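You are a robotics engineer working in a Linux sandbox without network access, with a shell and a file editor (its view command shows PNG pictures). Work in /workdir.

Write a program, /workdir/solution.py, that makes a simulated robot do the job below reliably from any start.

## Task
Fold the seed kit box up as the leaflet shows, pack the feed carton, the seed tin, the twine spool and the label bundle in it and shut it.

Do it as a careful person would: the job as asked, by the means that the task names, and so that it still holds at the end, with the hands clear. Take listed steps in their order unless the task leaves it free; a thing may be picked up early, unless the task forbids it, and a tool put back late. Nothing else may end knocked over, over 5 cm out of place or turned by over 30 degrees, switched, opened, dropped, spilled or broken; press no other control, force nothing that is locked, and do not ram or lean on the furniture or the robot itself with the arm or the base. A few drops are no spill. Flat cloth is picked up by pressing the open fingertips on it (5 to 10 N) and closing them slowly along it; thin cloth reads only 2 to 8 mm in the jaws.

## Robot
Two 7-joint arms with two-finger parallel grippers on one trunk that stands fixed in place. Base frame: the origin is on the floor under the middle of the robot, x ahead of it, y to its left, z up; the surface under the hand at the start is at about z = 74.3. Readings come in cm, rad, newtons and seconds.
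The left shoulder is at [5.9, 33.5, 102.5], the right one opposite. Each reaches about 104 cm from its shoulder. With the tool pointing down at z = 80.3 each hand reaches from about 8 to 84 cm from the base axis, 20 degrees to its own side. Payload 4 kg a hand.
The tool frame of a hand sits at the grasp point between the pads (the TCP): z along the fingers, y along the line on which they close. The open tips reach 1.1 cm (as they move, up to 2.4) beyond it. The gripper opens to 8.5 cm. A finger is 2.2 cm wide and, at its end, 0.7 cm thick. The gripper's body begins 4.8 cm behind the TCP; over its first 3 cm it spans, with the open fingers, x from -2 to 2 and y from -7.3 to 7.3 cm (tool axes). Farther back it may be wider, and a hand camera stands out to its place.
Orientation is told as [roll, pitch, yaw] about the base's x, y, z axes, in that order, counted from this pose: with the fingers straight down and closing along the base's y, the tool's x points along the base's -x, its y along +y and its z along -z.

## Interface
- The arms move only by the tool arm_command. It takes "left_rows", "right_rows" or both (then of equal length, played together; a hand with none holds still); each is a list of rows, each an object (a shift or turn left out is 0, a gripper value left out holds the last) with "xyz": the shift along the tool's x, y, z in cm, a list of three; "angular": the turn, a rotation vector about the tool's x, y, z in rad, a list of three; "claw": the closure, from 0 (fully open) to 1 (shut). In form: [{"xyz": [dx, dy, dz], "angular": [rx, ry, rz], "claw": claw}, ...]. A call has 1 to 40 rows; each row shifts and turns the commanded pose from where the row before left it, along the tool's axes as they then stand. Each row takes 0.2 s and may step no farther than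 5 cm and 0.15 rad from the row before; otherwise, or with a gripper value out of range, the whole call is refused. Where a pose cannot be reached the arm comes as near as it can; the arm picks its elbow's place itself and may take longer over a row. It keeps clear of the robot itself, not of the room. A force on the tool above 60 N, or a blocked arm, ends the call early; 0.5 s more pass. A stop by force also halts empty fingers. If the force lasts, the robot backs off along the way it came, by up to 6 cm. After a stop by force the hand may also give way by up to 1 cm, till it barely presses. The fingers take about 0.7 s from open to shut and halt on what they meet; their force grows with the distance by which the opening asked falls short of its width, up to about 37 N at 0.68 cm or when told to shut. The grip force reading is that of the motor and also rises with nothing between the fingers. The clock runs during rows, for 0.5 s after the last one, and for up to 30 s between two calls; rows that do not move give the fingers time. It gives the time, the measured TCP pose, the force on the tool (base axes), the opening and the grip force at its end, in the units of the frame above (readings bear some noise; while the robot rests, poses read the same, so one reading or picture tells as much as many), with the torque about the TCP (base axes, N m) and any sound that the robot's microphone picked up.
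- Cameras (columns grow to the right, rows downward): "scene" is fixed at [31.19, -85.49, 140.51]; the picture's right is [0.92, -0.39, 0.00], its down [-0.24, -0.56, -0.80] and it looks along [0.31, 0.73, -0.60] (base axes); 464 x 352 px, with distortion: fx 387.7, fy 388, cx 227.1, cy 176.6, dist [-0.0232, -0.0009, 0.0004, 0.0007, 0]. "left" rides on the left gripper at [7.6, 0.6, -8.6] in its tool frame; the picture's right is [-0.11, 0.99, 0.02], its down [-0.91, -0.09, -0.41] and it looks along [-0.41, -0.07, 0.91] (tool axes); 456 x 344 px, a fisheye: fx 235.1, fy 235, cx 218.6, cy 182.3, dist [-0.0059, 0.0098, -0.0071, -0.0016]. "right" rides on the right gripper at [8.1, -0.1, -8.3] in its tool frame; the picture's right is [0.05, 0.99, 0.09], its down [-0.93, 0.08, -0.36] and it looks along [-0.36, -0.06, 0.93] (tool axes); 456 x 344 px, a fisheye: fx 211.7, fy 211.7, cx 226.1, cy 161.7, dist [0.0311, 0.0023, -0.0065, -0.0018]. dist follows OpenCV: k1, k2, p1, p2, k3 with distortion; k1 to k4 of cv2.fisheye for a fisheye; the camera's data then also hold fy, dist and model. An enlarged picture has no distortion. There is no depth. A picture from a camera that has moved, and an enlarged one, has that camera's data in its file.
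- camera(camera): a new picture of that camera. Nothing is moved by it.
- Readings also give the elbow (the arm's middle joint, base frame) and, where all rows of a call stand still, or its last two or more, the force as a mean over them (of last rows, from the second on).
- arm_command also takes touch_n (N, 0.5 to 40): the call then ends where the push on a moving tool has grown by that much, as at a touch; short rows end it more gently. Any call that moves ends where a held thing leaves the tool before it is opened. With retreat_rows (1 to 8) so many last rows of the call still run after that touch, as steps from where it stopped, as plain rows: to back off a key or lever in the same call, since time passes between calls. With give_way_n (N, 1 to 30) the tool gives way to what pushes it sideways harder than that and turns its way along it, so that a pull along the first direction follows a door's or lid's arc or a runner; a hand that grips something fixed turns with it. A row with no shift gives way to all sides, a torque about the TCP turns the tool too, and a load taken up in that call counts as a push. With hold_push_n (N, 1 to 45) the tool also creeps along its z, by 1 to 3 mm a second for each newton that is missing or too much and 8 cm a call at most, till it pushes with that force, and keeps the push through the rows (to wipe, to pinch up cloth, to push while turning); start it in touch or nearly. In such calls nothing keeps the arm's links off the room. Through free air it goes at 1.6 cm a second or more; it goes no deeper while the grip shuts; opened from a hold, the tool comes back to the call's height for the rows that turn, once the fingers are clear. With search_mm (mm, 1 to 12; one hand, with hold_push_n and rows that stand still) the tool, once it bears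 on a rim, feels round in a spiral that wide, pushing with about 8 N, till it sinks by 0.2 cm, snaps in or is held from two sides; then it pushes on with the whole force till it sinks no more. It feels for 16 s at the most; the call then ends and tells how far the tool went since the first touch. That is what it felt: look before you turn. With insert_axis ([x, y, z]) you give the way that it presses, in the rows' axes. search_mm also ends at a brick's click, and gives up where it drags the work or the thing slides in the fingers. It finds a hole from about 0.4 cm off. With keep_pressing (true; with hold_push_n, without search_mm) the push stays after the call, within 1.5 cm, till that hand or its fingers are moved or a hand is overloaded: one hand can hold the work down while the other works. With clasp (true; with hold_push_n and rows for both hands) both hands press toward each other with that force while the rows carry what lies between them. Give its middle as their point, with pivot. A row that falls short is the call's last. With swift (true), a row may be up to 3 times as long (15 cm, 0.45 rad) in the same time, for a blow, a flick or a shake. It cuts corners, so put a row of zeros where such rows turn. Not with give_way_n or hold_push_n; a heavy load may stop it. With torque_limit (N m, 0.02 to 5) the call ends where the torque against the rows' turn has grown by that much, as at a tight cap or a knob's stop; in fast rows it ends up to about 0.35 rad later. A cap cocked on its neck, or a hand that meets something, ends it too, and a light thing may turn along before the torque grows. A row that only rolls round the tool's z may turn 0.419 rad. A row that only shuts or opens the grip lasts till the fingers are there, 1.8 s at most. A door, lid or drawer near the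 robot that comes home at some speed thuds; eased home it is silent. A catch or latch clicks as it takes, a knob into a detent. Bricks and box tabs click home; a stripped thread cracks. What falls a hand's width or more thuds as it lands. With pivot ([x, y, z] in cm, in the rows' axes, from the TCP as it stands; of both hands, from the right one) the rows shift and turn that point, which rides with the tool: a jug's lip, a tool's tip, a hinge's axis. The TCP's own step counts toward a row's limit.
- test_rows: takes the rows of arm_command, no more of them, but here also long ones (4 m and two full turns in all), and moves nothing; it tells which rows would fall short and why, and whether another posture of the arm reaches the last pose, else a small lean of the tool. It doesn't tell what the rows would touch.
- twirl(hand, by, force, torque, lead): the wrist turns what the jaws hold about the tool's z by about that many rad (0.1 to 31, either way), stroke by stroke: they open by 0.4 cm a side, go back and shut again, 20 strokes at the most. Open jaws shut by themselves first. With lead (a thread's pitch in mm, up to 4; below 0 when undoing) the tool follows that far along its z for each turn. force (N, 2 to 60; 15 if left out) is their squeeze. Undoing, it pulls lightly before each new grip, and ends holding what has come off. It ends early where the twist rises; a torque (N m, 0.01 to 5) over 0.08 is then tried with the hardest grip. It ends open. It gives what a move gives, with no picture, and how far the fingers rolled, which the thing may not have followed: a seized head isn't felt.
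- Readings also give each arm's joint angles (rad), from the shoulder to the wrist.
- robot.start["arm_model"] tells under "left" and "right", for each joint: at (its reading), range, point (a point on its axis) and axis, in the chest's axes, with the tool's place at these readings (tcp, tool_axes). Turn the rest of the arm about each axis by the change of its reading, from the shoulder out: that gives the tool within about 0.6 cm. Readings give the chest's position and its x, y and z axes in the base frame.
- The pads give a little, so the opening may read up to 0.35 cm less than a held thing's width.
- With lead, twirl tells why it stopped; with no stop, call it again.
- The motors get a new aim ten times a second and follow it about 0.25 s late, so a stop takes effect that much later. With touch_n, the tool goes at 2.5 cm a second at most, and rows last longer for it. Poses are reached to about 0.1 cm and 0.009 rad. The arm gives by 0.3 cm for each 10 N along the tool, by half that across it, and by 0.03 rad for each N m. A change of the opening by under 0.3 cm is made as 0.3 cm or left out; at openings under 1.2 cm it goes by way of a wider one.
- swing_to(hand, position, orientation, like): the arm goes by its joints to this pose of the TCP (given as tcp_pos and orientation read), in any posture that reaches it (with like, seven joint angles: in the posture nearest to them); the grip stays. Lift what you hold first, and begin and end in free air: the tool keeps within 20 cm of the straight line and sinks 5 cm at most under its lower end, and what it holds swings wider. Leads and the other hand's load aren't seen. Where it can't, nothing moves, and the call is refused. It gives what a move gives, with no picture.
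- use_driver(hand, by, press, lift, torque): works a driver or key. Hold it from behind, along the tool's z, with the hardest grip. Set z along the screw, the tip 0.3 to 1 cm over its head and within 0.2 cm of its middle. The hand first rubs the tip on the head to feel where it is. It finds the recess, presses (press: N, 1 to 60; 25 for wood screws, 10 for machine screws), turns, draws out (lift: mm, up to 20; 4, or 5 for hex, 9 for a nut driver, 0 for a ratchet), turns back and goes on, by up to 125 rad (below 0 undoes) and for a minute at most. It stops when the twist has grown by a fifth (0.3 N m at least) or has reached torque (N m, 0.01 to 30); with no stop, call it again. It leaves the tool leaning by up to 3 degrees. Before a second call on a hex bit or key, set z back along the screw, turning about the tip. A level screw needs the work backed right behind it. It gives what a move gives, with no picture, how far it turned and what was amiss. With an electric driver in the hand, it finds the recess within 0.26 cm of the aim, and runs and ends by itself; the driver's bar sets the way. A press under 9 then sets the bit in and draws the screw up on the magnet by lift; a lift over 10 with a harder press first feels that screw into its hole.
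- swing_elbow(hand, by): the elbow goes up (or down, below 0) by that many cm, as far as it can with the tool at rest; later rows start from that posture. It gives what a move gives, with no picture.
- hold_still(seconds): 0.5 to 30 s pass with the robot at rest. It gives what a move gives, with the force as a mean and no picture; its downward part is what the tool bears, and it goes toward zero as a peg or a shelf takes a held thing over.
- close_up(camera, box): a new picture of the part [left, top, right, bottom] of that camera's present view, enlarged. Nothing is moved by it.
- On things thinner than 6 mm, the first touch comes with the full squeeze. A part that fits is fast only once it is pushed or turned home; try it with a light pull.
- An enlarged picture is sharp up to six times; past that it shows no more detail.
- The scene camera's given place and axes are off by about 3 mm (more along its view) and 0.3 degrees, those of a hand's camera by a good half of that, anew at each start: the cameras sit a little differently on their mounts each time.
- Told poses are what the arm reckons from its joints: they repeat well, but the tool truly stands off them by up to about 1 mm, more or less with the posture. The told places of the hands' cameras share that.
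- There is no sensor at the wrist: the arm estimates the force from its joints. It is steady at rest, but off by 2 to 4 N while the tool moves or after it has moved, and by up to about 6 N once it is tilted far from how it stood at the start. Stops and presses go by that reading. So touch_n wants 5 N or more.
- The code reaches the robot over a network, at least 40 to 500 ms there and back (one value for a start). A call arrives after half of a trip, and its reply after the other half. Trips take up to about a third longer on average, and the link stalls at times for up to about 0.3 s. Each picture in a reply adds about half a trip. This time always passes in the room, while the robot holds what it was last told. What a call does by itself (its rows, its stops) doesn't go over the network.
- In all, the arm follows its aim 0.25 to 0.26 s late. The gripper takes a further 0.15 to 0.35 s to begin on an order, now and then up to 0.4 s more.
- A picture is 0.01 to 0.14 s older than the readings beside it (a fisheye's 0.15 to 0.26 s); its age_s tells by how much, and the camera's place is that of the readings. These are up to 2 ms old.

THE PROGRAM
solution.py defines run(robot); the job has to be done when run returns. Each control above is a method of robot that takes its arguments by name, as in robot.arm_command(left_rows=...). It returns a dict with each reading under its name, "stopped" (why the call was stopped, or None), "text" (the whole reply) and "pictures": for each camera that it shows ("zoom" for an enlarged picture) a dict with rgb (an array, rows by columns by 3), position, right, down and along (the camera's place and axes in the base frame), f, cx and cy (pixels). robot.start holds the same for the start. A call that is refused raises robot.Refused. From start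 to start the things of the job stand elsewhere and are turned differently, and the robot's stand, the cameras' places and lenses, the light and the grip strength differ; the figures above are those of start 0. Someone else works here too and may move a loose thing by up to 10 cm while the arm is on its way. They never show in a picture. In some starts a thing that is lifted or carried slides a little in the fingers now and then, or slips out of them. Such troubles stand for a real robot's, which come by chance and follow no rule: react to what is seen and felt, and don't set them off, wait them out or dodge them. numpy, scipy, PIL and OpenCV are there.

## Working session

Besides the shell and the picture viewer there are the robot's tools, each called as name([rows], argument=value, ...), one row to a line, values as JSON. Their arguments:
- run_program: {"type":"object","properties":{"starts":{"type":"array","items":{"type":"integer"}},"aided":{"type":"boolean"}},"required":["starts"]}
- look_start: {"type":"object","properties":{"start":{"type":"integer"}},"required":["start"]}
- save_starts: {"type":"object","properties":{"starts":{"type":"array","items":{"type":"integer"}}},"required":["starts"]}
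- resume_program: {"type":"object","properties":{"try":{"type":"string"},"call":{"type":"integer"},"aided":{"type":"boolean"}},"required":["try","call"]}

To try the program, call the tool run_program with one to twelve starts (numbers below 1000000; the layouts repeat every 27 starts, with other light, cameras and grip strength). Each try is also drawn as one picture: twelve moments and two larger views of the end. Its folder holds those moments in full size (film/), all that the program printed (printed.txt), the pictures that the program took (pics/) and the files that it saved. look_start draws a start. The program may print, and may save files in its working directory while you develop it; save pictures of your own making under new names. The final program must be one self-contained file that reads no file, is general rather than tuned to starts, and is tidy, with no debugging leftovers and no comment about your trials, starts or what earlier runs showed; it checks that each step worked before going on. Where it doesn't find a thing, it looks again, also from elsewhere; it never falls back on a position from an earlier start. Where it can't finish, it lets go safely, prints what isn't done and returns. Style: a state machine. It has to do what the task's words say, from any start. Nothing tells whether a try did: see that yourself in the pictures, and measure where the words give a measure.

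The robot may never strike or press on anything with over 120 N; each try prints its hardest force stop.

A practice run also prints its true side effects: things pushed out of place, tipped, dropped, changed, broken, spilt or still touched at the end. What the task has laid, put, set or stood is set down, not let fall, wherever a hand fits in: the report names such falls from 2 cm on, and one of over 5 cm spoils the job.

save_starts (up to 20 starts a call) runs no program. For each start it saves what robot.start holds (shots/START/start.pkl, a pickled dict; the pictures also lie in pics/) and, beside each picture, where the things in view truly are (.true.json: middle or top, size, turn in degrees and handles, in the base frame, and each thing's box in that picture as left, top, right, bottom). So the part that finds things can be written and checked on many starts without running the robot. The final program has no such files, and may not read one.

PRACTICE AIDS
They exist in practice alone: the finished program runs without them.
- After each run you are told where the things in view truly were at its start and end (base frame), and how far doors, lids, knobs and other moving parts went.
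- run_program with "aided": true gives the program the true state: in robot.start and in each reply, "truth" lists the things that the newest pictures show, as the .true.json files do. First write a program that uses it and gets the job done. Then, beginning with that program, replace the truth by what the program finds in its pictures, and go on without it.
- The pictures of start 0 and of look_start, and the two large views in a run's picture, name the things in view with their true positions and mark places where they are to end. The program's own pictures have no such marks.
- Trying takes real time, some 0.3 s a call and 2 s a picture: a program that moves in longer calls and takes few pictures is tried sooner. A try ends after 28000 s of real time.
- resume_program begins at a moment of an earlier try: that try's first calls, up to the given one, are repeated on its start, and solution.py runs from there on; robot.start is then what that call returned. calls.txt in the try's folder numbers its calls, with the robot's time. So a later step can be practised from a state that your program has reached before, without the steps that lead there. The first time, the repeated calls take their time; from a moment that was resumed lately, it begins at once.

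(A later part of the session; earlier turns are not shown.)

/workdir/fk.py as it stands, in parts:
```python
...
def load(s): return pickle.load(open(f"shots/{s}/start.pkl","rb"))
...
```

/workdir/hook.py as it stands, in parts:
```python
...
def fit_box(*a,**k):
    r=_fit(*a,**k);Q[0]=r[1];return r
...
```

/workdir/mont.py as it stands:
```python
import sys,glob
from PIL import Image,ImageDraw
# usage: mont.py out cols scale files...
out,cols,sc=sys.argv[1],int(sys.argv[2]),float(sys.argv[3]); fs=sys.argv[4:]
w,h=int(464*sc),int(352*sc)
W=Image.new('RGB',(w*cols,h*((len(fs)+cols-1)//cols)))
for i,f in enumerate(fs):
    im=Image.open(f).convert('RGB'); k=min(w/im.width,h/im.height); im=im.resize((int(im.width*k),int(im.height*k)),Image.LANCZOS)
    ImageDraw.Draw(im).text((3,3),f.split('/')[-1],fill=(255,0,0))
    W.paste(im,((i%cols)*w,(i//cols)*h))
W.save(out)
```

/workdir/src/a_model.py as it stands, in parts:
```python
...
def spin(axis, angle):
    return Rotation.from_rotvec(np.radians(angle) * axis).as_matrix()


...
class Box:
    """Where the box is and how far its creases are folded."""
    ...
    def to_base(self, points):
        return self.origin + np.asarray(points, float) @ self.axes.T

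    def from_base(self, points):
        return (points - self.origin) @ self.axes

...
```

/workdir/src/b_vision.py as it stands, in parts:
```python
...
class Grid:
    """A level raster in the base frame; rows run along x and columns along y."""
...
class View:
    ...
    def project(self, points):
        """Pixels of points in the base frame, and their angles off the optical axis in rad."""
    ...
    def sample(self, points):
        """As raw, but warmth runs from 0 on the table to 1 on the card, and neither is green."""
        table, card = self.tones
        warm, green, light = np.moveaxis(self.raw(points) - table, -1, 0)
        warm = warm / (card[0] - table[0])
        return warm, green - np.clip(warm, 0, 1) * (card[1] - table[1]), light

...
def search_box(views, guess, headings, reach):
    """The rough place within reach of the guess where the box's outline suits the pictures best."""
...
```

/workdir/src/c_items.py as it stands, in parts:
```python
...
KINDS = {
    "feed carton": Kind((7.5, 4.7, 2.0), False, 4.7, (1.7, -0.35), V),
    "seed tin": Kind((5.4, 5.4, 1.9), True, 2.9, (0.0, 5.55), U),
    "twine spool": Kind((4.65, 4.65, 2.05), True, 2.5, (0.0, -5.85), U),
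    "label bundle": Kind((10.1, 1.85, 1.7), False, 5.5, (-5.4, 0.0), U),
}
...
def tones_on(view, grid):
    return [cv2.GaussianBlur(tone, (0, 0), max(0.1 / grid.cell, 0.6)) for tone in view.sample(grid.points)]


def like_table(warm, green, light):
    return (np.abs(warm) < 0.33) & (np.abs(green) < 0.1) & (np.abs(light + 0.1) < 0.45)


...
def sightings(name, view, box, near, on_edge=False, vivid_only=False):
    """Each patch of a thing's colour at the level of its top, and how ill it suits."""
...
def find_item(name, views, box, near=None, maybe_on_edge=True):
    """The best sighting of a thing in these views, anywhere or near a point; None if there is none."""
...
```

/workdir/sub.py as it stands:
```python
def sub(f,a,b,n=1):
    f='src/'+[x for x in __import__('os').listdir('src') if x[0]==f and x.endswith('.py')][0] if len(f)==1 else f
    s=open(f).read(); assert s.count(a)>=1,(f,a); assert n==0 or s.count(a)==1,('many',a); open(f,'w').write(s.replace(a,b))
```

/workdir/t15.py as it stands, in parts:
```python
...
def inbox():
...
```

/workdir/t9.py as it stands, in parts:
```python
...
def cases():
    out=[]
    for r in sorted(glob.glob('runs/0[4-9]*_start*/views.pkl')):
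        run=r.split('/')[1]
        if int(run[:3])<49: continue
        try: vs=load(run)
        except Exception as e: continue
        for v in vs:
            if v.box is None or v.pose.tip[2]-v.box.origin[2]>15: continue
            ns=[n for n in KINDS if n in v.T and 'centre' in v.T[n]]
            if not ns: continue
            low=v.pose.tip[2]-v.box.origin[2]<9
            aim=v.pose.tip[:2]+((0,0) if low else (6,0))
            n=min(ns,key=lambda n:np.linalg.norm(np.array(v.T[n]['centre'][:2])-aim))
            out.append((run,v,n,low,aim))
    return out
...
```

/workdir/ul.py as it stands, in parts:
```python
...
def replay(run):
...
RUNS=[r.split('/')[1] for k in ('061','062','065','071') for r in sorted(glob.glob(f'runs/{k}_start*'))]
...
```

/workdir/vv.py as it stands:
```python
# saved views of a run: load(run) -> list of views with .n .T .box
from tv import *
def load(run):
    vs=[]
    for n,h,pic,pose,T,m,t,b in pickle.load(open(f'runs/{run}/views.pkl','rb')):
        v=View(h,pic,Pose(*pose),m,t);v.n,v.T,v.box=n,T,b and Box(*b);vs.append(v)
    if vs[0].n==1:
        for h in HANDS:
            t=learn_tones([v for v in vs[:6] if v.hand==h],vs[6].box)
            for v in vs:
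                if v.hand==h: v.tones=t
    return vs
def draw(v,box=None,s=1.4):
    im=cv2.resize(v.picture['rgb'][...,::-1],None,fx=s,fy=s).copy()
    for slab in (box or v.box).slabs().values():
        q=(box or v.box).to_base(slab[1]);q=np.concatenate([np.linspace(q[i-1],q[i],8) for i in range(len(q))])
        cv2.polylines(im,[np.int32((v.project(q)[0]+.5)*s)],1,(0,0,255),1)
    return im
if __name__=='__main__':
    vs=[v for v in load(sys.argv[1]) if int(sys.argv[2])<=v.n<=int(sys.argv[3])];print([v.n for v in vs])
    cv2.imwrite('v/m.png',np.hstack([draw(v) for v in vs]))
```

```bash
cd /workdir && cat > t16.py <<'E'
from t15 import *
rows=[];ims=[]
for r,v,n,aim,c in inbox():
    if n!='twine spool': continue
    g=Grid((*c,v.box.origin[2]+2.05),(4,4),.08);w,gr,l=tones_on(v,g);rad=np.linalg.norm(g.points[...,:2]-c,axis=2)
    tint=np.nanmedian(gr[(rad>1.1)&(rad<1.9)]);dia=lambda m:np.sqrt((m&(rad<1.8)).sum()*4/np.pi)*.08
    peak=np.nanmax(gr[rad<1.2])
    S=[s.misfit for s in sightings(n,v,v.box,aim) if np.linalg.norm(s.foot[:2]-c)<1.5]
    row=(min(S+[2]),dia(gr>.09),dia(gr>tint+.15),dia(gr>tint+.2),dia(gr>(tint+peak)/2),tint,peak,np.nanmax(w[(gr>.09)&(rad<1.2)]),np.nanmedian(w[(rad>1.1)&(rad<1.9)]));rows.append(row)
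    if row[0]>.2:
        print(r,v.n,np.array(row));px=v.project(g.points)[0].astype(np.float32)
        ims.append(np.vstack([cv2.remap(np.ascontiguousarray(v.picture['rgb'][...,::-1]),px,None,1),np.dstack([np.uint8(np.nan_to_num(gr*400+128).clip(0,255))]*3)]))
print(np.nanpercentile(rows,[0,10,50,90,100],axis=0))
cv2.imwrite('v/m.png',np.hstack(ims))
E
python3 t16.py
```

```text
061_start24 391_right [ 0.2   0.85  0.88  0.8   0.78 -0.07  0.36  1.4   1.44]
062_start77777 356_right [ 0.22  0.87  0.94  0.84  0.85 -0.09  0.3   0.86  1.05]
065_start1084 334_left [ 0.46  0.88  0.97  0.89  0.83 -0.12  0.35  1.1   1.23]
065_start1626 388_left [ 0.36  0.91  0.99  0.9   0.86 -0.1   0.37  0.98  1.08]
065_start3259 358_left [ 0.3   0.93  1.02  0.92  0.89 -0.1   0.34  0.92  1.04]
071_start4322 337_left [ 0.66  0.72  0.9   0.82  0.8  -0.17  0.24  0.99  1.23]
071_start4322 350_left [ 0.66  0.72  0.91  0.81  0.81 -0.16  0.24  1.02  1.18]
071_start4322 380_left [ 0.66  0.7   0.9   0.8   0.79 -0.17  0.24  0.96  1.18]
071_start4322 383_left [ 0.62  0.71  0.9   0.8   0.81 -0.17  0.22  0.98  1.21]
071_start4322 392_left [ 0.64  0.67  0.88  0.78  0.81 -0.16  0.21  0.98  1.19]
071_start4322 419_left [ 0.6   0.74  0.93  0.85  0.84 -0.17  0.24  0.99  1.17]
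071_start4322 422_left [ 0.62  0.73  0.93  0.83  0.82 -0.17  0.25  0.98  1.21]
071_start4322 432_left [ 0.66  0.74  0.92  0.82  0.82 -0.17  0.25  0.99  1.18]
071_start4322 465_left [ 0.64  0.71  0.9   0.81  0.82 -0.16  0.23  0.96  1.21]
071_start4322 497_right [ 0.4   0.92  1.    0.93  0.87 -0.11  0.37  0.86  0.94]
071_start4322 504_right [ 0.41  0.93  1.01  0.93  0.88 -0.11  0.36  0.86  0.94]
071_start4593 335_left [ 0.44  0.78  0.88  0.76  0.82 -0.1   0.25  0.88  0.99]
071_start5954 359_left [0.25 0.8  0.64 0.52 0.63 0.   0.32 1.12 1.26]
071_start7046 349_left [ 0.22  0.8   0.83  0.73  0.73 -0.07  0.32  0.95  1.03]
051_start11 267 [0.23 1.28 0.98 0.89 0.92 0.06 0.43 1.22 1.32]
052_start39 280 [ 0.25  0.8   0.82  0.7   0.75 -0.07  0.28  0.95  1.07]
058_start15 289 [ 0.24  0.81  0.76  0.64  0.71 -0.04  0.3   1.05  1.22]
059_start15 276 [ 0.22  0.81  0.78  0.66  0.73 -0.04  0.3   1.12  1.2 ]
059_start34 298 [ 0.25  0.78  0.84  0.74  0.72 -0.08  0.35  1.06  1.19]
063_start15 276 [ 0.25  0.77  0.75  0.61  0.71 -0.04  0.3   1.08  1.19]
[[ 0.02  0.67  0.64  0.47  0.63 -0.17  0.21  0.82  0.94]
 [ 0.03  0.75  0.77  0.64  0.74 -0.14  0.25  0.95  1.06]
 [ 0.11  0.96  0.88  0.78  0.82 -0.02  0.33  1.06  1.19]
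 [ 0.55  1.14  0.98  0.9   0.9   0.05  0.4   1.2   1.32]
 [ 0.66  1.28  1.04  0.96  0.92  0.07  0.44  1.5   1.58]]
```

View /workdir/v/m.png

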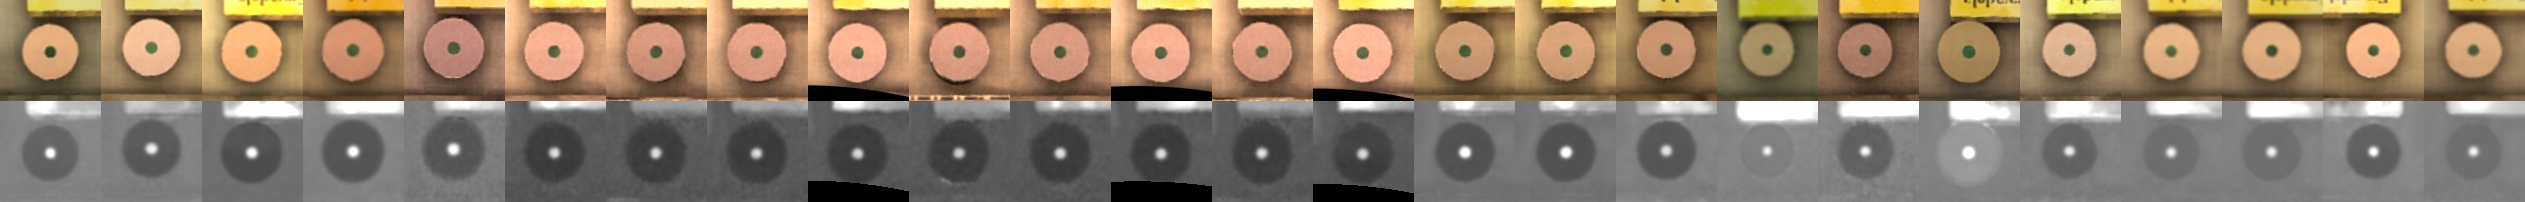

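```bash
cd /workdir && cat > e.py <<'E'
from sub import sub
sub('c','''GREEN_PARTS = {"twine spool": (0.22, 0.22),''','''GREEN_PARTS = {"twine spool": (0.2, 0.2),''')
sub('c','''    leafy = (green > 0.09) & ((warm < 0.7) | (name == "twine spool"))
    pale = (warm > 0.65) & (light > -0.45) & ~blends
    mask = {"feed carton": pale | (warm > 0.6) & (green > 0.06) & blends,
            "seed tin": green < -0.14,
            "twine spool": pale & (green < 0.2) | leafy & (blends | on_edge),
            "label bundle": leafy | (warm > 0.45) & ~blends}[name]
    ground = np.where(blends, np.abs(green) < 0.1, like_table(warm, green, light))
''','''    leafy, purple = (green > 0.09) & (warm < 0.7), (green < -0.14) & (warm < 0.7)
    pale = (warm > 0.65) & (light > -0.45) & ~blends
    twine = (green > 0.09) & (warm < 1.3) & (light < 0)
    hub = (standing_out(green, grid) > 0.13) & (standing_out(-warm, grid) > 0.1) & blends
    mask = {"feed carton": pale | (warm > 0.6) & (green > 0.06) & blends,
            "seed tin": purple,
            "twine spool": pale & (green < 0.2) | (twine if on_edge else hub),
            "label bundle": leafy | (warm > 0.45) & ~blends}[name]
    ground = np.where(blends, (green < 0.12) & ~purple, like_table(warm, green, light))
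''')
sub('c','''def patches(mask, grid):''','''def standing_out(tone, grid):
    """By how much small spots exceed their surroundings in this tone."""
    return ndimage.white_tophat(np.nan_to_num(tone), size=int(1.6 / grid.cell))


def patches(mask, grid):''')
E
python3 e.py && python3 t15.py
```

```text
065_start1084 334_left twine spool [ 0.06  0.1   4.85  0.45  2.   -0.04  0.73  0.35 -0.48]
065_start544 334_left twine spool [ 0.04  0.11  4.85  0.36  2.    0.01  0.58  0.4  -0.64]
071_start4322 419_left twine spool [ 0.05  0.13  4.85  0.44  2.   -0.1   0.74  0.24 -0.53]
071_start4865 368_left twine spool [ 0.12  0.22  4.85  0.41  2.    0.    0.49  0.31 -0.51]
071_start5954 359_left twine spool [ 0.33  0.07  4.85  0.5   2.    0.01  0.63  0.33 -0.77]
051_start11 267 twine spool [ 0.1   0.11  4.85  0.4   2.    0.    0.52  0.43 -0.66]
051_start3 304 twine spool [ 0.12  0.16  4.85  0.44  2.    0.01  0.46  0.33 -0.48]
059_start8 309 twine spool [ 0.1   0.02  4.85  0.28  2.    0.01  0.59  0.32 -0.57]
misfit err width false false_edge tint warm green light
feed carton 78
[[ 0.03  0.01  4.73  1.01  1.25 -0.05  1.59  0.12  0.12]
 [ 0.03  0.06  4.93  2.    2.   -0.01  1.97  0.27  0.16]
 [ 0.08  0.13  5.2   2.    2.    0.    2.64  0.44  0.29]
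 [ 0.13  0.36  5.46  2.    2.    0.01  3.49  0.67  0.52]
 [ 0.16  0.92  5.69  2.    2.    0.03  4.62  1.36  0.58]]
seed tin 78
[[ 0.    0.02  5.2   2.    2.   -0.1  -0.21 -0.63 -0.66]
 [ 0.04  0.06  5.38  2.    2.   -0.02 -0.11 -0.58 -0.61]
 [ 0.09  0.11  5.71  2.    2.   -0.   -0.02 -0.47 -0.4 ]
 [ 0.15  0.24  5.96  2.    2.    0.01  0.08 -0.41 -0.18]
 [ 0.2   0.42  6.21  2.    2.    0.02  0.21 -0.33  0.06]]
twine spool 85
[[ 0.01  0.    4.85  0.28  2.   -0.1   0.39  0.21 -0.84]
 [ 0.03  0.04  4.85  0.47  2.   -0.08  0.48  0.25 -0.72]
 [ 0.06  0.11  4.85  2.    2.   -0.    0.63  0.33 -0.48]
 [ 0.15  0.19  4.85  2.    2.    0.01  0.74  0.4  -0.3 ]
 [ 0.33  0.3   4.85  2.    2.    0.01  1.02  0.44 -0.18]]
label bundle 73
[[ 0.    0.01  2.05  1.68  1.68 -0.06  0.22 -0.06  0.03]
 [ 0.03  0.05  2.05  2.    2.   -0.02  0.26  0.02  0.18]
 [ 0.04  0.1   2.05  2.    2.   -0.    0.33  0.05  0.33]
 [ 0.06  0.22  2.05  2.    2.    0.01  0.39  0.09  0.45]
 [ 0.09  0.28  2.05  2.    2.    0.02  0.46  0.32  0.6 ]]
```

```bash
cd /workdir && cat > e.py <<'E'
from sub import sub
sub('c','''(standing_out(green, grid) > 0.13) & (standing_out(-warm, grid) > 0.1) & blends''','''(standing_out(green, grid) > 0.11) & (standing_out(-light, grid) > 0.1) & blends''')
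sub('c','(0.2, 0.2)','(0.19, 0.19)')
E
python3 e.py && python3 t15.py | grep -v '^ *\[' ; python3 t15.py | grep -A5 '^twine'
```

```text
062_start127 436_left twine spool [ 0.11  0.15  4.85  0.44  2.   -0.    0.61  0.37 -0.36]
065_start1084 334_left twine spool [ 0.14  0.12  4.85  0.38  2.   -0.04  0.73  0.34 -0.49]
065_start1355 334_left twine spool [ 0.07  0.12  4.85  0.42  2.   -0.01  0.71  0.34 -0.35]
065_start1626 388_left twine spool [ 0.2   0.03  4.85  0.39  2.    0.01  0.68  0.37 -0.29]
065_start544 334_left twine spool [ 0.13  0.1   4.85  0.39  2.    0.01  0.58  0.4  -0.64]
071_start4593 335_left twine spool [ 0.07  0.06  4.85  0.28  2.   -0.    0.55  0.25 -0.76]
071_start5138 356_left twine spool [ 0.17  0.01  4.85  0.39  2.    0.01  0.69  0.42 -0.59]
071_start5412 337_left twine spool [ 0.09  0.21  4.85  0.43  2.    0.    0.46  0.26 -0.52]
071_start5954 359_left twine spool [ 0.15  0.06  4.85  0.44  2.    0.01  0.63  0.33 -0.78]
071_start6227 382_left twine spool [ 0.04  0.11  4.85  0.37  2.    0.    0.65  0.32 -0.8 ]
049_start7 309 twine spool [ 0.05  0.03  4.85  0.31  2.   -0.01  1.01  0.38 -0.44]
051_start11 267 twine spool [ 0.18  0.13  4.85  0.37  2.    0.    0.52  0.43 -0.65]
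051_start14 290 twine spool [ 0.11  0.05  4.85  0.4   2.   -0.01  0.53  0.29 -0.38]
059_start32 312 twine spool [ 0.24  0.14  4.85  0.4   2.   -0.    0.77  0.42 -0.3 ]
059_start46 286 twine spool [ 0.17  0.06  4.85  0.44  2.    0.01  0.56  0.33 -0.66]
063_start28 287 twine spool [ 0.16  0.17  4.85  0.4   2.    0.    0.66  0.33 -0.44]
064_start127 316 twine spool [ 0.09  0.29  4.85  0.44  2.   -0.    0.64  0.39 -0.4 ]
misfit err width false false_edge tint warm green light
feed carton 78
seed tin 78
twine spool 85
label bundle 73
twine spool 85
[[ 0.02  0.01  4.85  0.28  2.   -0.1   0.39  0.21 -0.85]
 [ 0.04  0.04  4.85  0.4   2.   -0.08  0.48  0.25 -0.72]
 [ 0.11  0.11  4.85  2.    2.   -0.    0.63  0.33 -0.48]
 [ 0.19  0.2   4.85  2.    2.    0.01  0.74  0.4  -0.3 ]
 [ 0.25  0.29  4.85  2.    2.    0.01  1.01  0.44 -0.18]]
```

```bash
cd /workdir && cat > e.py <<'E'
from sub import sub
sub('c','''    twine = (green > 0.09) & (warm < 1.3) & (light < 0)
    hub = (standing_out(green, grid) > 0.11) & (standing_out(-light, grid) > 0.1) & blends
''','''    hub = (standing_out(green, grid) > 0.11) & (standing_out(-light, grid) > 0.1) & blends
    twine = ((green > 0.09) & (light < 0) if on_edge else hub) & (warm < 1.35)
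''')
sub('c','pale & (green < 0.2) | (twine if on_edge else hub),','pale & (green < 0.2) | twine,')
sub('c','(0.19, 0.19)','(0.2, 0.2)')
E
python3 e.py && python3 t15.py > v/o.txt; grep -v '^ *\[' v/o.txt; grep -A5 '^twine' v/o.txt; python3 t9.py
```

```text
049_start7 309 twine spool [ 2.    0.     nan  2.    2.   -0.01  1.03  0.38 -0.44]
misfit err width false false_edge tint warm green light
feed carton 78
seed tin 78
twine spool 85
label bundle 73
twine spool 85
[[ 0.01  0.    4.85  2.    2.   -0.1   0.39  0.21 -0.85]
 [ 0.04  0.03  4.85  2.    2.   -0.08  0.48  0.25 -0.72]
 [ 0.08  0.11  4.85  2.    2.   -0.    0.63  0.33 -0.48]
 [ 0.15  0.2   4.85  2.    2.    0.01  0.74  0.4  -0.3 ]
 [ 2.    0.29  4.85  2.    2.    0.01  1.03  0.44 -0.18]]
none 049_start7 309 twine spool False True 0
none 051_start3 246 feed carton False False 0
052_start35 340 twine spool False True [ 0.06  0.   -3.03  0.13]
056_start32 296 feed carton False False [ 0.93 80.8  -0.07  0.43]
056_start32 305 feed carton False False [ 0.98 20.32  1.4   0.34]
none 056_start32 307 feed carton True False 60
056_start32 324 feed carton False False [ 0.97 10.97  1.42  0.37]
none 056_start32 326 feed carton True False 59
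056_start32 430 seed tin True True [1.53 0.   1.08 0.32]
056_start32 455 seed tin True True [1.46 0.   1.07 0.31]
057_start32 318 seed tin False False [ 0.27  0.   -2.82  0.24]
057_start32 320 seed tin True False [ 1.15  0.   -3.01  0.34]
058_start15 262 twine spool True False [ 1.15  0.   -0.04  0.07]
058_start18 294 label bundle True False [ 2.36 12.53  0.15  0.29]
059_start32 272 feed carton False True [0.34 8.25 0.15 0.05]
('feed carton', 'box') 42 mean [0.14 0.94 0.41 0.08] max [0.5  8.25 0.59 0.14] minw 0.15
('feed carton', 'hov') 58 mean [0.16 2.44 0.21 0.09] max [ 0.98 80.8   1.42  0.43] minw -0.07
('feed carton', 'low') 43 mean [0.2  0.54 0.12 0.18] max [0.42 1.39 0.51 0.32] minw -0.03
('label bundle', 'box') 41 mean [0.1  0.93 0.13 0.04] max [0.28 2.88 0.35 0.08] minw 0.05
('label bundle', 'hov') 77 mean [0.13 0.3  0.21 0.08] max [0.38 0.96 0.51 0.33] minw 0.04
('label bundle', 'low') 59 mean [0.26 0.56 0.15 0.27] max [ 2.36 12.53  0.29  0.37] minw -0.0
('seed tin', 'box') 43 mean [0.13 0.   0.3  0.09] max [0.42 0.   0.77 0.18] minw 0.1
('seed tin', 'hov') 50 mean [0.11 0.   0.1  0.08] max [0.27 0.   0.28 0.42] minw -2.82
('seed tin', 'low') 38 mean [0.31 0.   0.03 0.15] max [1.53 0.   1.08 0.34] minw -3.01
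('twine spool', 'box') 46 mean [0.13 0.   0.08 0.1 ] max [0.51 0.   0.55 0.2 ] minw -3.03
('twine spool', 'hov') 63 mean [ 0.09  0.   -0.02  0.06] max [0.24 0.   0.12 0.14] minw -0.11
('twine spool', 'low') 51 mean [ 0.17  0.   -0.05  0.12] max [1.15 0.   0.15 0.32] minw -0.16
```

```bash
cd /workdir && cat > e.py <<'E'
from sub import sub
sub('c','''    hub = (standing_out(green, grid) > 0.11) & (standing_out(-light, grid) > 0.1) & blends
    twine = ((green > 0.09) & (light < 0) if on_edge else hub) & (warm < 1.35)
''','''    hub = spots(green, grid) & spots(-light, grid) & spots(-warm, grid) & blends
    twine = (green > 0.09) & (warm < 1.35) & (light < 0) if on_edge else hub
''')
sub('c','''def standing_out(tone, grid):
    """By how much small spots exceed their surroundings in this tone."""
    return ndimage.white_tophat(np.nan_to_num(tone), size=int(1.6 / grid.cell))
''','''def spots(tone, grid):
    """The small spots that have more of this tone than what lies round them."""
    return ndimage.white_tophat(np.nan_to_num(tone), size=round(1.6 / grid.cell)) > 0.11
''')
E
python3 e.py && python3 t15.py > v/o.txt; grep -v '^ *\[' v/o.txt; grep -A5 '^twine' v/o.txt; python3 t9.py | grep -v "^("
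```

```text
062_start127 436_left twine spool [ 0.07  0.13  4.85  0.41  2.   -0.    0.61  0.37 -0.36]
051_start1 289 twine spool [ 0.15  0.14  4.85  0.43  2.   -0.01  0.75  0.43 -0.56]
misfit err width false false_edge tint warm green light
feed carton 78
seed tin 78
twine spool 85
label bundle 73
twine spool 85
[[ 0.01  0.01  4.85  0.41  2.   -0.1   0.39  0.21 -0.84]
 [ 0.04  0.03  4.85  1.17  2.   -0.08  0.48  0.25 -0.72]
 [ 0.07  0.11  4.85  2.    2.   -0.    0.63  0.33 -0.48]
 [ 0.15  0.19  4.85  2.    2.    0.01  0.74  0.4  -0.3 ]
 [ 0.2   0.3   4.85  2.    2.    0.01  1.03  0.44 -0.18]]
none 051_start3 246 feed carton False False 0
052_start35 340 twine spool False True [ 0.06  0.   -3.03  0.13]
056_start32 296 feed carton False False [ 0.93 80.8  -0.07  0.43]
056_start32 305 feed carton False False [ 0.98 20.32  1.4   0.34]
none 056_start32 307 feed carton True False 60
056_start32 324 feed carton False False [ 0.97 10.97  1.42  0.37]
none 056_start32 326 feed carton True False 59
056_start32 430 seed tin True True [1.53 0.   1.08 0.32]
056_start32 455 seed tin True True [1.46 0.   1.07 0.31]
057_start32 318 seed tin False False [ 0.27  0.   -2.82  0.24]
057_start32 320 seed tin True False [ 1.15  0.   -3.01  0.34]
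058_start15 262 twine spool True False [ 1.15  0.   -0.04  0.07]
058_start18 294 label bundle True False [ 2.36 12.53  0.15  0.29]
059_start32 272 feed carton False True [0.34 8.25 0.15 0.05]
```

```bash
cd /workdir && cat > t17.py <<'E'
# overview margins: best true misfit vs best false misfit, over logged runs (with truth) and 4322's searches
from ul import *
R={};seen=set()
for f in sorted(glob.glob('runs/0[4-9]*_start*/views.pkl'))[::-1]:
    run=f.split('/')[1]
    if int(run[:3])<49: continue
    try: vs=load(run)
    except Exception: continue
    hi=[i for i,v in enumerate(vs) if abs(v.pose.tip[2]-106)<.3 and v.n>2]
    for k in range(0,len(hi)-3,4):
        g=[vs[i] for i in hi[k:k+4]];box=g[0].box or vs[6].box;key=(run[4:],bool(box.folds),k)
        if key in seen and not box.folds: continue
        seen.add(key)
        for n in KINDS:
            T=g[-1].T.get(n)
            if not T or T['tilt']>10: continue
            c=np.array(T['centre']);inb=bool(box.folds) and (abs(box.from_base(c)[:2])<9).all()
            S=[s for v in g for s in sightings(n,v,box,None)];d=lambda s:np.linalg.norm(s.foot[:2]-c[:2])
            t=min([s.misfit for s in S if d(s)<2.5]+[2]);fa=min([s for s in S if d(s)>=2.5],key=lambda s:s.misfit,default=None);fm=fa.misfit if fa else 2
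            R.setdefault((n,bool(inb)),[]).append((t,fm))
            if t>.3 or fm<.45: print(run,g[0].n,n,inb,round(t,2),round(fm,2),fa and box.from_base(fa.foot))
for k,r in sorted(R.items()): r=np.array(r);print(k,len(r),'true',np.percentile(r[:,0],[50,90,100]),'false',np.percentile(r[:,1],[0,10]))
vs=replay('071_start4322');box=[v for v in vs if v.n=='337_left'][0].box
for v in vs:
    if v.n>'337' and abs(v.pose.tip[2]-106)<.3 and v.n<'42': print(v.n,[(round(s.misfit,2),box.from_base(s.foot)[:2]) for s in sightings('twine spool',v,box,None) if s.misfit<.6])
E
time python3 t17.py
```

```text
070_start28 6 feed carton False 0.18 0.4 [30.31  6.85 -0.  ]
063_start127 6 label bundle False 0.18 0.4 [-41.08  12.07   0.  ]
052_start43 5 feed carton False 0.2 0.37 [25.75  2.2   0.  ]
052_start35 343 feed carton True 0.11 0.29 [ 0.57 -2.88  0.  ]
052_start35 343 label bundle False 0.08 0.23 [ 0.24 -5.17 -0.  ]
052_start35 349 feed carton True 0.21 0.35 [ 0.24 -5.76 -0.  ]
052_start35 349 label bundle False 0.07 0.35 [-0.25 -5.54  0.  ]
052_start35 355 feed carton True 0.09 0.37 [ 1.36 -6.45  0.  ]
052_start35 355 label bundle False 0.11 0.18 [ 0.66 -6.76 -0.  ]
052_start35 373 feed carton True 0.12 0.37 [ 1.53 -6.44  0.  ]
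052_start35 373 label bundle False 0.08 0.16 [ 0.22 -5.14 -0.  ]
052_start35 379 feed carton True 0.22 0.34 [ 0.27 -5.75 -0.  ]
052_start35 379 label bundle False 0.07 0.18 [-0.67 -5.29 -0.  ]
052_start35 385 feed carton True 0.1 0.4 [ 0.84 -6.48  0.  ]
052_start35 385 label bundle False 0.1 0.17 [ 0.68 -5.57 -0.  ]
052_start35 403 feed carton True 0.11 0.29 [ 0.54 -2.76 -0.  ]
052_start35 403 label bundle False 0.08 0.23 [ 0.24 -5.22 -0.  ]
052_start35 409 feed carton True 0.22 0.35 [ 0.42 -5.73 -0.  ]
052_start35 409 label bundle False 0.07 0.36 [ 0.06 -5.54  0.  ]
052_start35 415 feed carton True 0.09 0.39 [ 1.35 -5.88  0.  ]
052_start35 415 label bundle False 0.11 0.17 [ 0.74 -5.51 -0.  ]
051_start6 5 feed carton False 0.26 0.41 [31.58  3.97 -0.  ]
('feed carton', False) 35 true [0.12 0.21 0.3 ] false [0.37 0.47]
('feed carton', True) 9 true [0.11 0.22 0.22] false [0.29 0.29]
('label bundle', False) 45 true [0.11 0.17 0.23] false [0.16 0.2 ]
('seed tin', False) 36 true [0.12 0.2  0.26] false [0.71 2.  ]
('seed tin', True) 9 true [0.21 0.25 0.26] false [2. 2.]
('twine spool', False) 36 true [0.08 0.14 0.17] false [0.52 0.56]
344_left [(np.float64(0.2), array([ 2.59, -7.35]))]
345_right [(np.float64(0.36), array([-2.18, -7.33]))]
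347_left [(np.float64(0.09), array([-0.01, -5.95]))]
348_right []
374_left [(np.float64(0.28), array([ 2.49, -7.05]))]
375_right []
377_left [(np.float64(0.14), array([-0.01, -6.05]))]
378_right [(np.float64(0.41), array([-2.45, -5.56]))]
386_left [(np.float64(0.25), array([ 2.41, -7.25]))]
387_right []
389_left [(np.float64(0.2), array([-0.05, -6.01]))]
390_right []
413_left [(np.float64(0.27), array([ 2.54, -7.09]))]
414_right []
416_left [(np.float64(0.28), array([-0.01, -5.95]))]
417_right [(np.float64(0.3), array([-2.51, -5.65]))]
real	0m34.973s
user	0m35.266s
sys	0m0.709s
```

```bash
cd /workdir && cat > t18.py <<'E'
# unaided runs: margins in hover views on the table, survey views, and of the carton/tin in any in-box view
from ul import *
R={}
for r in RUNS:
    vs=replay(r);flat=None
    for v in vs:
        if v.box is None or v.pose.tip[2]-v.box.origin[2]<9: continue
        aim=v.pose.tip+(6,0,0);b=v.box.from_base(aim)[:2]
        if v.box.folds and (abs(b)<9).all():
            if np.linalg.norm(b-KINDS['feed carton'].place)>3:
                n='feed carton';c=v.box.to_base((*KINDS[n].place,0));s=find_item(n,[v],v.box,c)
                row=(s.misfit,np.linalg.norm(s.foot-c),s.width,s.length) if s else (2,0,5,7.5);R.setdefault('carton aside',[]).append(row)
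                if row[0]>.25 or row[1]>.7: print(r,v.n,'carton aside',np.array(row))
            continue
        m={n:min([s.misfit for s in sightings(n,v,v.box,aim) if np.linalg.norm((s.foot-aim)[:2])<2]+[2]) for n in KINDS}
        o=sorted(m,key=m.get)
        if m[o[0]]<2: R.setdefault(o[0],[]).append((m[o[0]],m[o[1]]))
        if .25<m[o[0]]<2: print(r,v.n,o[0],round(m[o[0]],2))
    tones,mounts,boxes=pickle.load(open(f'v/ul_{r}.pkl','rb'));z=vs[6].pose.tip[2]-22
    box=fit_box(vs[6:8],search_box(vs[2:6],Box((54,0,z),90,{}),range(0,360,4),22))[0]
    for n in KINDS:
        S=sorted([s for v in vs[2:6] for s in sightings(n,v,box,None)],key=lambda s:s.misfit)
        t=S[0].misfit if S else 2;f=min([s.misfit for s in S if np.linalg.norm(s.foot-S[0].foot)>3]+[2]);R.setdefault('survey '+n,[]).append((t,f))
        if t>.3 or f-t<.2: print(r,'survey',n,round(t,2),round(f,2))
for k,r in R.items(): print(k,len(r),*np.percentile(r,[0,50,90,100],axis=0).T)
E
time python3 t18.py
```

```text
061_start21 338_left carton aside [0.32 0.98 3.5  7.83]
061_start22 survey feed carton 0.11 0.25
061_start24 370_left carton aside [0.41 0.93 2.79 7.75]
062_start115 324_right carton aside [2.  0.  5.  7.5]
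062_start115 346_left carton aside [0.09 0.74 4.98 7.98]
062_start115 368_left carton aside [0.37 2.18 3.36 4.93]
062_start121 384_right carton aside [0.27 0.28 6.12 8.82]
062_start77777 335_left carton aside [0.39 2.6  0.82 4.9 ]
062_start77777 356_right carton aside [0.19 1.38 3.48 7.5 ]
062_start77777 378_right carton aside [0.26 1.64 4.96 5.41]
065_start1084 313_left carton aside [2.  0.  5.  7.5]
065_start1084 382_right carton aside [0.14 1.24 5.39 6.91]
065_start1626 367_left carton aside [0.33 1.   3.51 8.22]
065_start1626 survey seed tin 0.3 2
065_start2442 360_right carton aside [0.44 3.22 0.86 4.53]
065_start2442 survey label bundle 0.35 1.93
065_start2987 052_right label bundle 0.3
065_start2987 429_left carton aside [0.29 5.08 1.45 5.56]
065_start2987 450_right carton aside [2.  0.  5.  7.5]
071_start4322 316_left carton aside [2.  0.  5.  7.5]
071_start4322 350_left carton aside [0.21 2.46 0.89 6.16]
071_start4322 353_left carton aside [0.23 0.93 4.33 5.73]
071_start4593 314_right carton aside [2.  0.  5.  7.5]
071_start4865 419_right carton aside [0.18 0.75 5.75 7.73]
071_start5683 313_left carton aside [0.31 0.94 3.74 8.54]
071_start5954 338_right carton aside [0.25 0.03 5.37 8.36]
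071_start6227 335_left carton aside [0.3  0.79 3.61 8.01]
071_start6499 315_left carton aside [0.33 0.67 3.31 7.74]
feed carton 52 [0.03 0.07 0.13 0.15] [0.69 2.   2.   2.  ]
seed tin 46 [0.01 0.06 0.12 0.23] [2. 2. 2. 2.]
carton aside 114 [0.04 0.16 0.32 2.  ] [0.   0.23 0.93 5.08] [0.82 5.15 5.67 6.12] [4.53 7.84 8.5  8.87]
twine spool 57 [0.01 0.05 0.11 0.13] [0.55 2.   2.   2.  ]
label bundle 61 [0.02 0.07 0.13 0.3 ] [2. 2. 2. 2.]
survey feed carton 37 [0.05 0.14 0.19 0.26] [0.25 0.85 1.25 2.  ]
survey seed tin 37 [0.01 0.12 0.19 0.3 ] [2. 2. 2. 2.]
survey twine spool 37 [0.01 0.07 0.14 0.17] [0.49 0.62 0.71 1.44]
survey label bundle 37 [0.07 0.12 0.18 0.35] [0.55 1.84 2.   2.  ]
real	1m46.744s
user	1m47.608s
sys	0m1.039s
```

```bash
cd /workdir && F=""; for x in 061_start24/370_left 062_start115/324_right 062_start115/368_left 062_start77777/335_left 062_start77777/356_right 062_start77777/378_right 065_start1084/313_left 065_start1084/382_right 065_start2442/360_right 065_start2987/429_left 065_start2987/450_right 071_start4593/314_right; do F="$F runs/${x%/*}/pics/${x#*/}.png"; done; python3 mont.py v/m.png 4 0.9 $F
```

```text
(no output)
```

View /workdir/v/m.png

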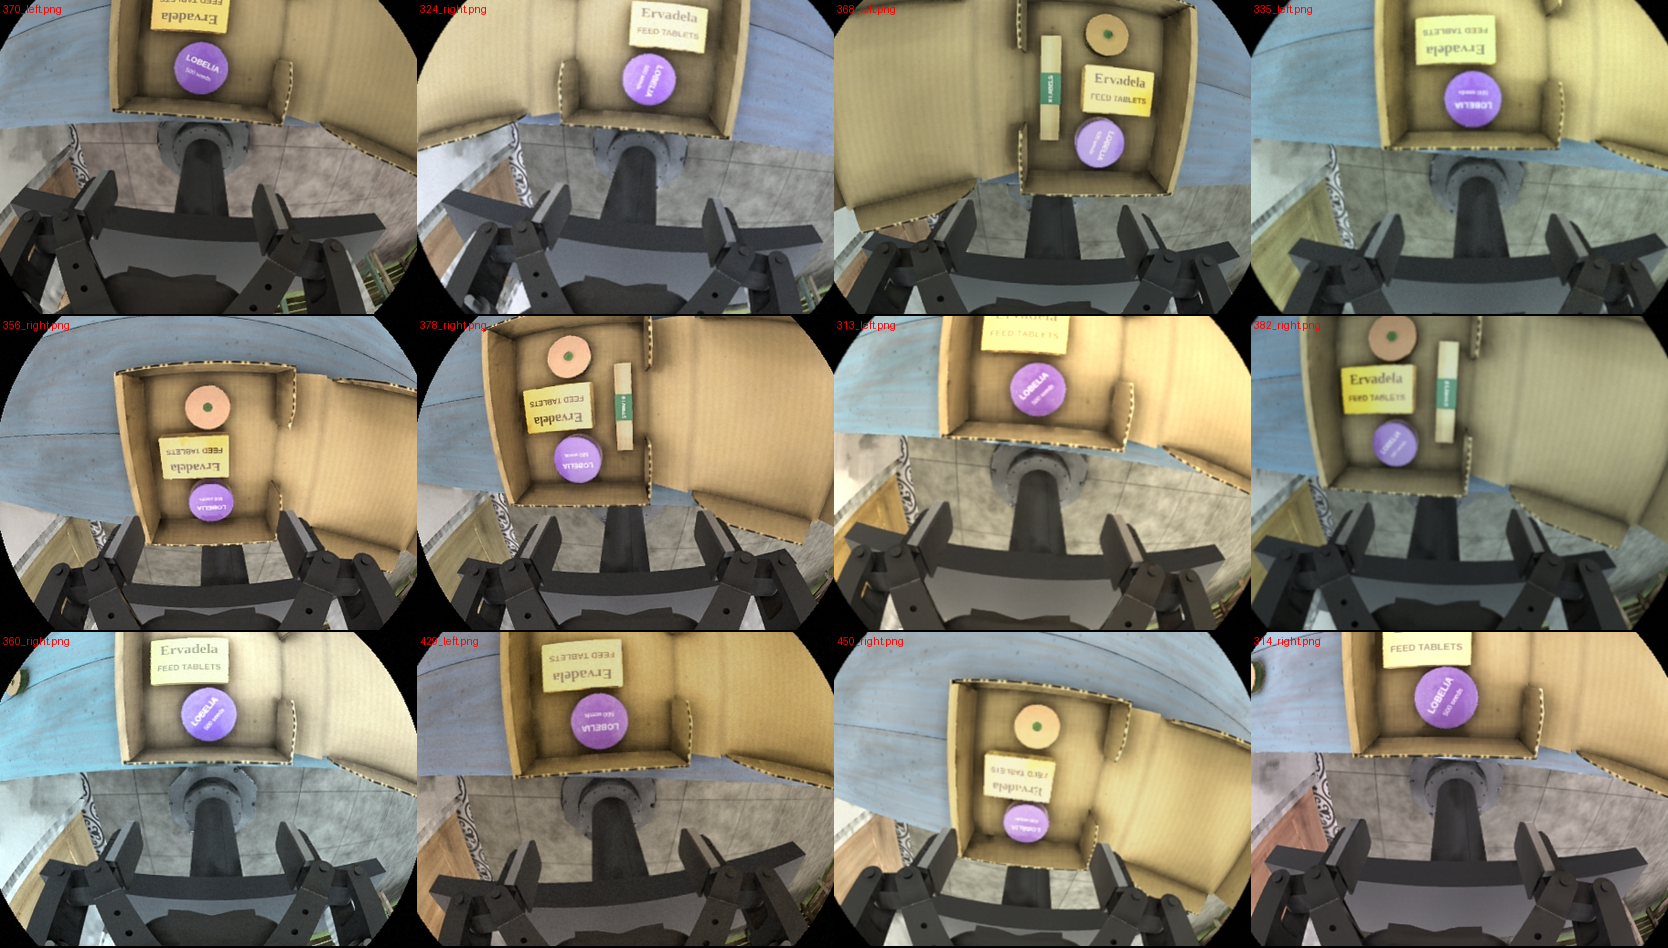

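```bash
cd /workdir && cat > t19.py <<'E'
# every packed thing in every in-box hover view where it is wholly in sight
from ul import *
import t9
R={};ims=[]
def ev(r,v,n,c,yaw):
    k=KINDS[n];ax=spin(Z,yaw);P=np.array([[np.array([*c[:2],v.box.origin[2]+2])+ax@(a*(k.size[0]/2+.3),b*(k.size[1]/2+.3),0) for a in(-1,0,1) for b in(-1,0,1)]])
    if np.isnan(v.sample(P)[0]).any(): return
    s=find_item(n,[v],v.box,c)
    row=(s.misfit,np.linalg.norm(s.foot[:2]-c[:2]),s.width,s.length,s.on_edge) if s else (2,0,5,7.5,0);R.setdefault(n,[]).append(row)
    if row[0]>.28 or row[1]>.75 or row[4]: print(r,v.n,n,np.array(row))
for r in RUNS:
    known={}
    for v in replay(r):
        if v.box is None or not v.box.folds or v.pose.tip[2]-v.box.origin[2]<9: continue
        b=v.box.from_base(v.pose.tip+(6,0,0))[:2]
        if (abs(b)>9).any(): continue
        for n,k in KINDS.items():
            if np.linalg.norm(b-k.place)<.6 and len(known)==list(KINDS).index(n): known[n]=v.box.to_base((*k.place,0))
        for n,c in known.items(): ev(r,v,n,c,v.box.heading+90*(n[0]=='l'))
for r,v,n,low,aim in t9.cases():
    if low or not v.box.folds or (abs(v.box.from_base(np.array([*aim,0]))[:2])>9).any(): continue
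    for n in KINDS:
        t=v.T.get(n)
        if t and t['tilt']<10 and (abs(v.box.from_base(np.array(t['centre'])))<(9,9,2)).all(): ev(r,v,n,np.array(t['centre']),t['yaw'])
for k,r in R.items(): print(k,len(r),*np.percentile(np.array(r,float),[0,50,90,100],axis=0).T[:4])
E
python3 t19.py > v/before.txt; wc -l v/before.txt; tail -4 v/before.txt; cat > e.py <<'E'
from sub import sub
sub('c','''def spots(tone, grid):
    """The small spots that have more of this tone than what lies round them."""
    return ndimage.white_tophat(np.nan_to_num(tone), size=round(1.6 / grid.cell)) > 0.11
''','''def spots(tone, grid, width=1.6, contrast=0.11):
    """The spots up to this wide that have more of a tone than what lies round them."""
    return ndimage.white_tophat(np.nan_to_num(tone), size=round(width / grid.cell)) > contrast
''')
sub('c','''    mask = {"feed carton": pale | (warm > 0.6) & (green > 0.06) & blends,''','''    glare = spots(light, grid, 6.5, 0.3) & (light > 0.1)
    mask = {"feed carton": pale | (warm > 0.6) & ((green > 0.06) | glare) & blends,''')
E
python3 e.py; python3 t19.py
```

```text
35 v/before.txt
feed carton 295 [0.02 0.12 0.21 2.  ] [0.   0.17 0.57 5.08] [0.9  5.21 5.63 6.85] [ 4.6   7.85  8.38 10.14]
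seed tin 241 [0.   0.13 0.19 0.24] [0.   0.12 0.23 0.41] [5.16 5.75 5.98 6.27] [5.27 6.02 6.36 6.72]
twine spool 120 [0.01 0.07 0.15 0.25] [0.01 0.11 0.2  0.32] [4.85 4.85 4.85 4.85] [4.65 4.65 4.65 4.65]
label bundle 73 [0.   0.04 0.07 0.1 ] [0.01 0.11 0.2  0.28] [2.05 2.05 2.05 2.05] [10.1 10.1 10.1 10.1]
061_start20 285_right feed carton [2.  0.  5.  7.5 0. ]
061_start21 360_right feed carton [0.37 1.66 6.7  9.92 0.  ]
061_start21 381_left feed carton [0.43 1.25 6.93 9.47 0.  ]
061_start23 376_right feed carton [0.36 1.15 6.68 9.64 0.  ]
061_start23 398_right feed carton [0.38 1.05 6.72 9.61 0.  ]
062_start121 320_left feed carton [2.  0.  5.  7.5 0. ]
062_start127 436_left feed carton [0.33 1.79 6.48 9.64 0.  ]
065_start1084 292_right feed carton [2.  0.  5.  7.5 0. ]
065_start1355 313_left feed carton [0.12 6.69 4.54 7.63 0.  ]
065_start1355 334_left feed carton [0.15 6.73 4.2  8.34 0.  ]
065_start1626 388_left feed carton [0.08 7.32 5.03 7.84 0.  ]
065_start2442 338_right feed carton [0.22 6.39 0.66 6.32 1.  ]
065_start2713 335_right feed carton [0.37 0.95 6.97 8.69 0.  ]
065_start2713 357_right feed carton [2.  0.  5.  7.5 0. ]
065_start2987 408_left feed carton [0.15 5.97 1.62 9.05 1.  ]
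071_start4322 295_right feed carton [2.  0.  5.  7.5 0. ]
071_start4322 353_left feed carton [2.  0.  5.  7.5 0. ]
071_start4865 419_right feed carton [ 0.44  1.68  7.12 10.56  0.  ]
071_start5412 358_left feed carton [0.45 1.48 7.04 9.92 0.  ]
071_start5683 292_left feed carton [2.  0.  5.  7.5 0. ]
071_start5683 359_right feed carton [0.17 6.84 3.84 6.93 0.  ]
071_start6227 314_left feed carton [0.41 8.98 1.29 4.27 1.  ]
051_start11 267 feed carton [ 0.38  1.34  6.72 10.14  0.  ]
051_start3 265 feed carton [0.31 6.41 0.62 9.72 1.  ]
051_start3 304 feed carton [0.03 7.46 4.78 7.48 0.  ]
051_start9 228 feed carton [2.  0.  5.  7.5 0. ]
051_start9 287 feed carton [0.4  1.04 6.88 9.73 0.  ]
052_start17 283 feed carton [2.  0.  5.  7.5 0. ]
052_start17 303 feed carton [ 0.36  6.87  4.69 11.77  0.  ]
052_start32 326 feed carton [0.18 7.9  3.98 6.12 0.  ]
052_start35 292 feed carton [2.  0.  5.  7.5 0. ]
052_start37 285 feed carton [ 0.38  6.88  0.87 11.69  1.  ]
052_start37 305 feed carton [0.42 1.2  6.89 9.44 0.  ]
052_start40 240 feed carton [2.  0.  5.  7.5 0. ]
052_start40 260 feed carton [0.11 6.97 4.74 7.77 0.  ]
052_start42 230 feed carton [0.23 7.02 0.69 8.52 1.  ]
052_start43 265 feed carton [2.  0.  5.  7.5 0. ]
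052_start43 306 feed carton [0.13 7.15 4.53 8.72 0.  ]
052_start43 326 feed carton [ 0.44  1.21  7.07 10.16  0.  ]
055_start35 340 feed carton [0.17 6.9  3.86 8.07 0.  ]
056_start32 336 feed carton [ 0.39  5.04  0.72 11.23  1.  ]
056_start32 359 feed carton [2.  0.  5.  7.5 0. ]
056_start32 382 feed carton [0.31 6.47 0.67 9.9  1.  ]
056_start32 394 feed carton [0.26 6.33 0.64 8.58 1.  ]
056_start32 428 feed carton [0.3  6.57 0.67 9.57 1.  ]
056_start32 450 feed carton [0.27 6.46 0.63 8.78 1.  ]
056_start32 453 feed carton [ 0.42  7.5   0.75 12.25  1.  ]
056_start32 497 feed carton [2.  0.  5.  7.5 0. ]
056_start32 509 feed carton [0.16 6.84 4.28 8.6  0.  ]
057_start32 286 feed carton [ 0.41  6.04  0.75 12.03  1.  ]
057_start32 420 feed carton [0.18 7.21 4.67 9.07 0.  ]
057_start32 431 feed carton [0.13 7.06 4.4  8.16 0.  ]
057_start32 452 feed carton [0.43 0.97 6.94 9.43 0.  ]
058_start10 242 feed carton [2.  0.  5.  7.5 0. ]
058_start10 283 feed carton [0.13 7.21 5.28 7.86 0.  ]
058_start16 268 feed carton [2.  0.  5.  7.5 0. ]
059_start28 288 feed carton [0.37 6.99 2.95 5.1  0.  ]
059_start28 310 feed carton [ 0.44  1.63  7.05 10.3   0.  ]
059_start32 312 feed carton [0.16 7.1  4.63 8.72 0.  ]
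063_start127 356 feed carton [0.3  7.21 3.11 5.69 0.  ]
063_start28 287 feed carton [0.37 7.01 2.83 5.32 0.  ]
063_start28 308 feed carton [0.45 1.45 7.2  9.9  0.  ]
063_start34 278 feed carton [0.19 1.03 5.21 6.56 0.  ]
064_start127 316 feed carton [0.32 1.36 6.58 8.88 0.  ]
feed carton 295 [0.02 0.13 0.38 2.  ] [0.   0.17 5.6  8.98] [0.62 5.12 5.68 7.2 ] [ 4.27  7.85  8.72 12.25]
seed tin 241 [0.   0.13 0.19 0.24] [0.   0.12 0.23 0.41] [5.16 5.75 5.98 6.27] [5.27 6.02 6.36 6.72]
twine spool 120 [0.01 0.07 0.15 0.25] [0.01 0.11 0.2  0.32] [4.85 4.85 4.85 4.85] [4.65 4.65 4.65 4.65]
label bundle 73 [0.   0.04 0.07 0.1 ] [0.01 0.11 0.2  0.28] [2.05 2.05 2.05 2.05] [10.1 10.1 10.1 10.1]
```

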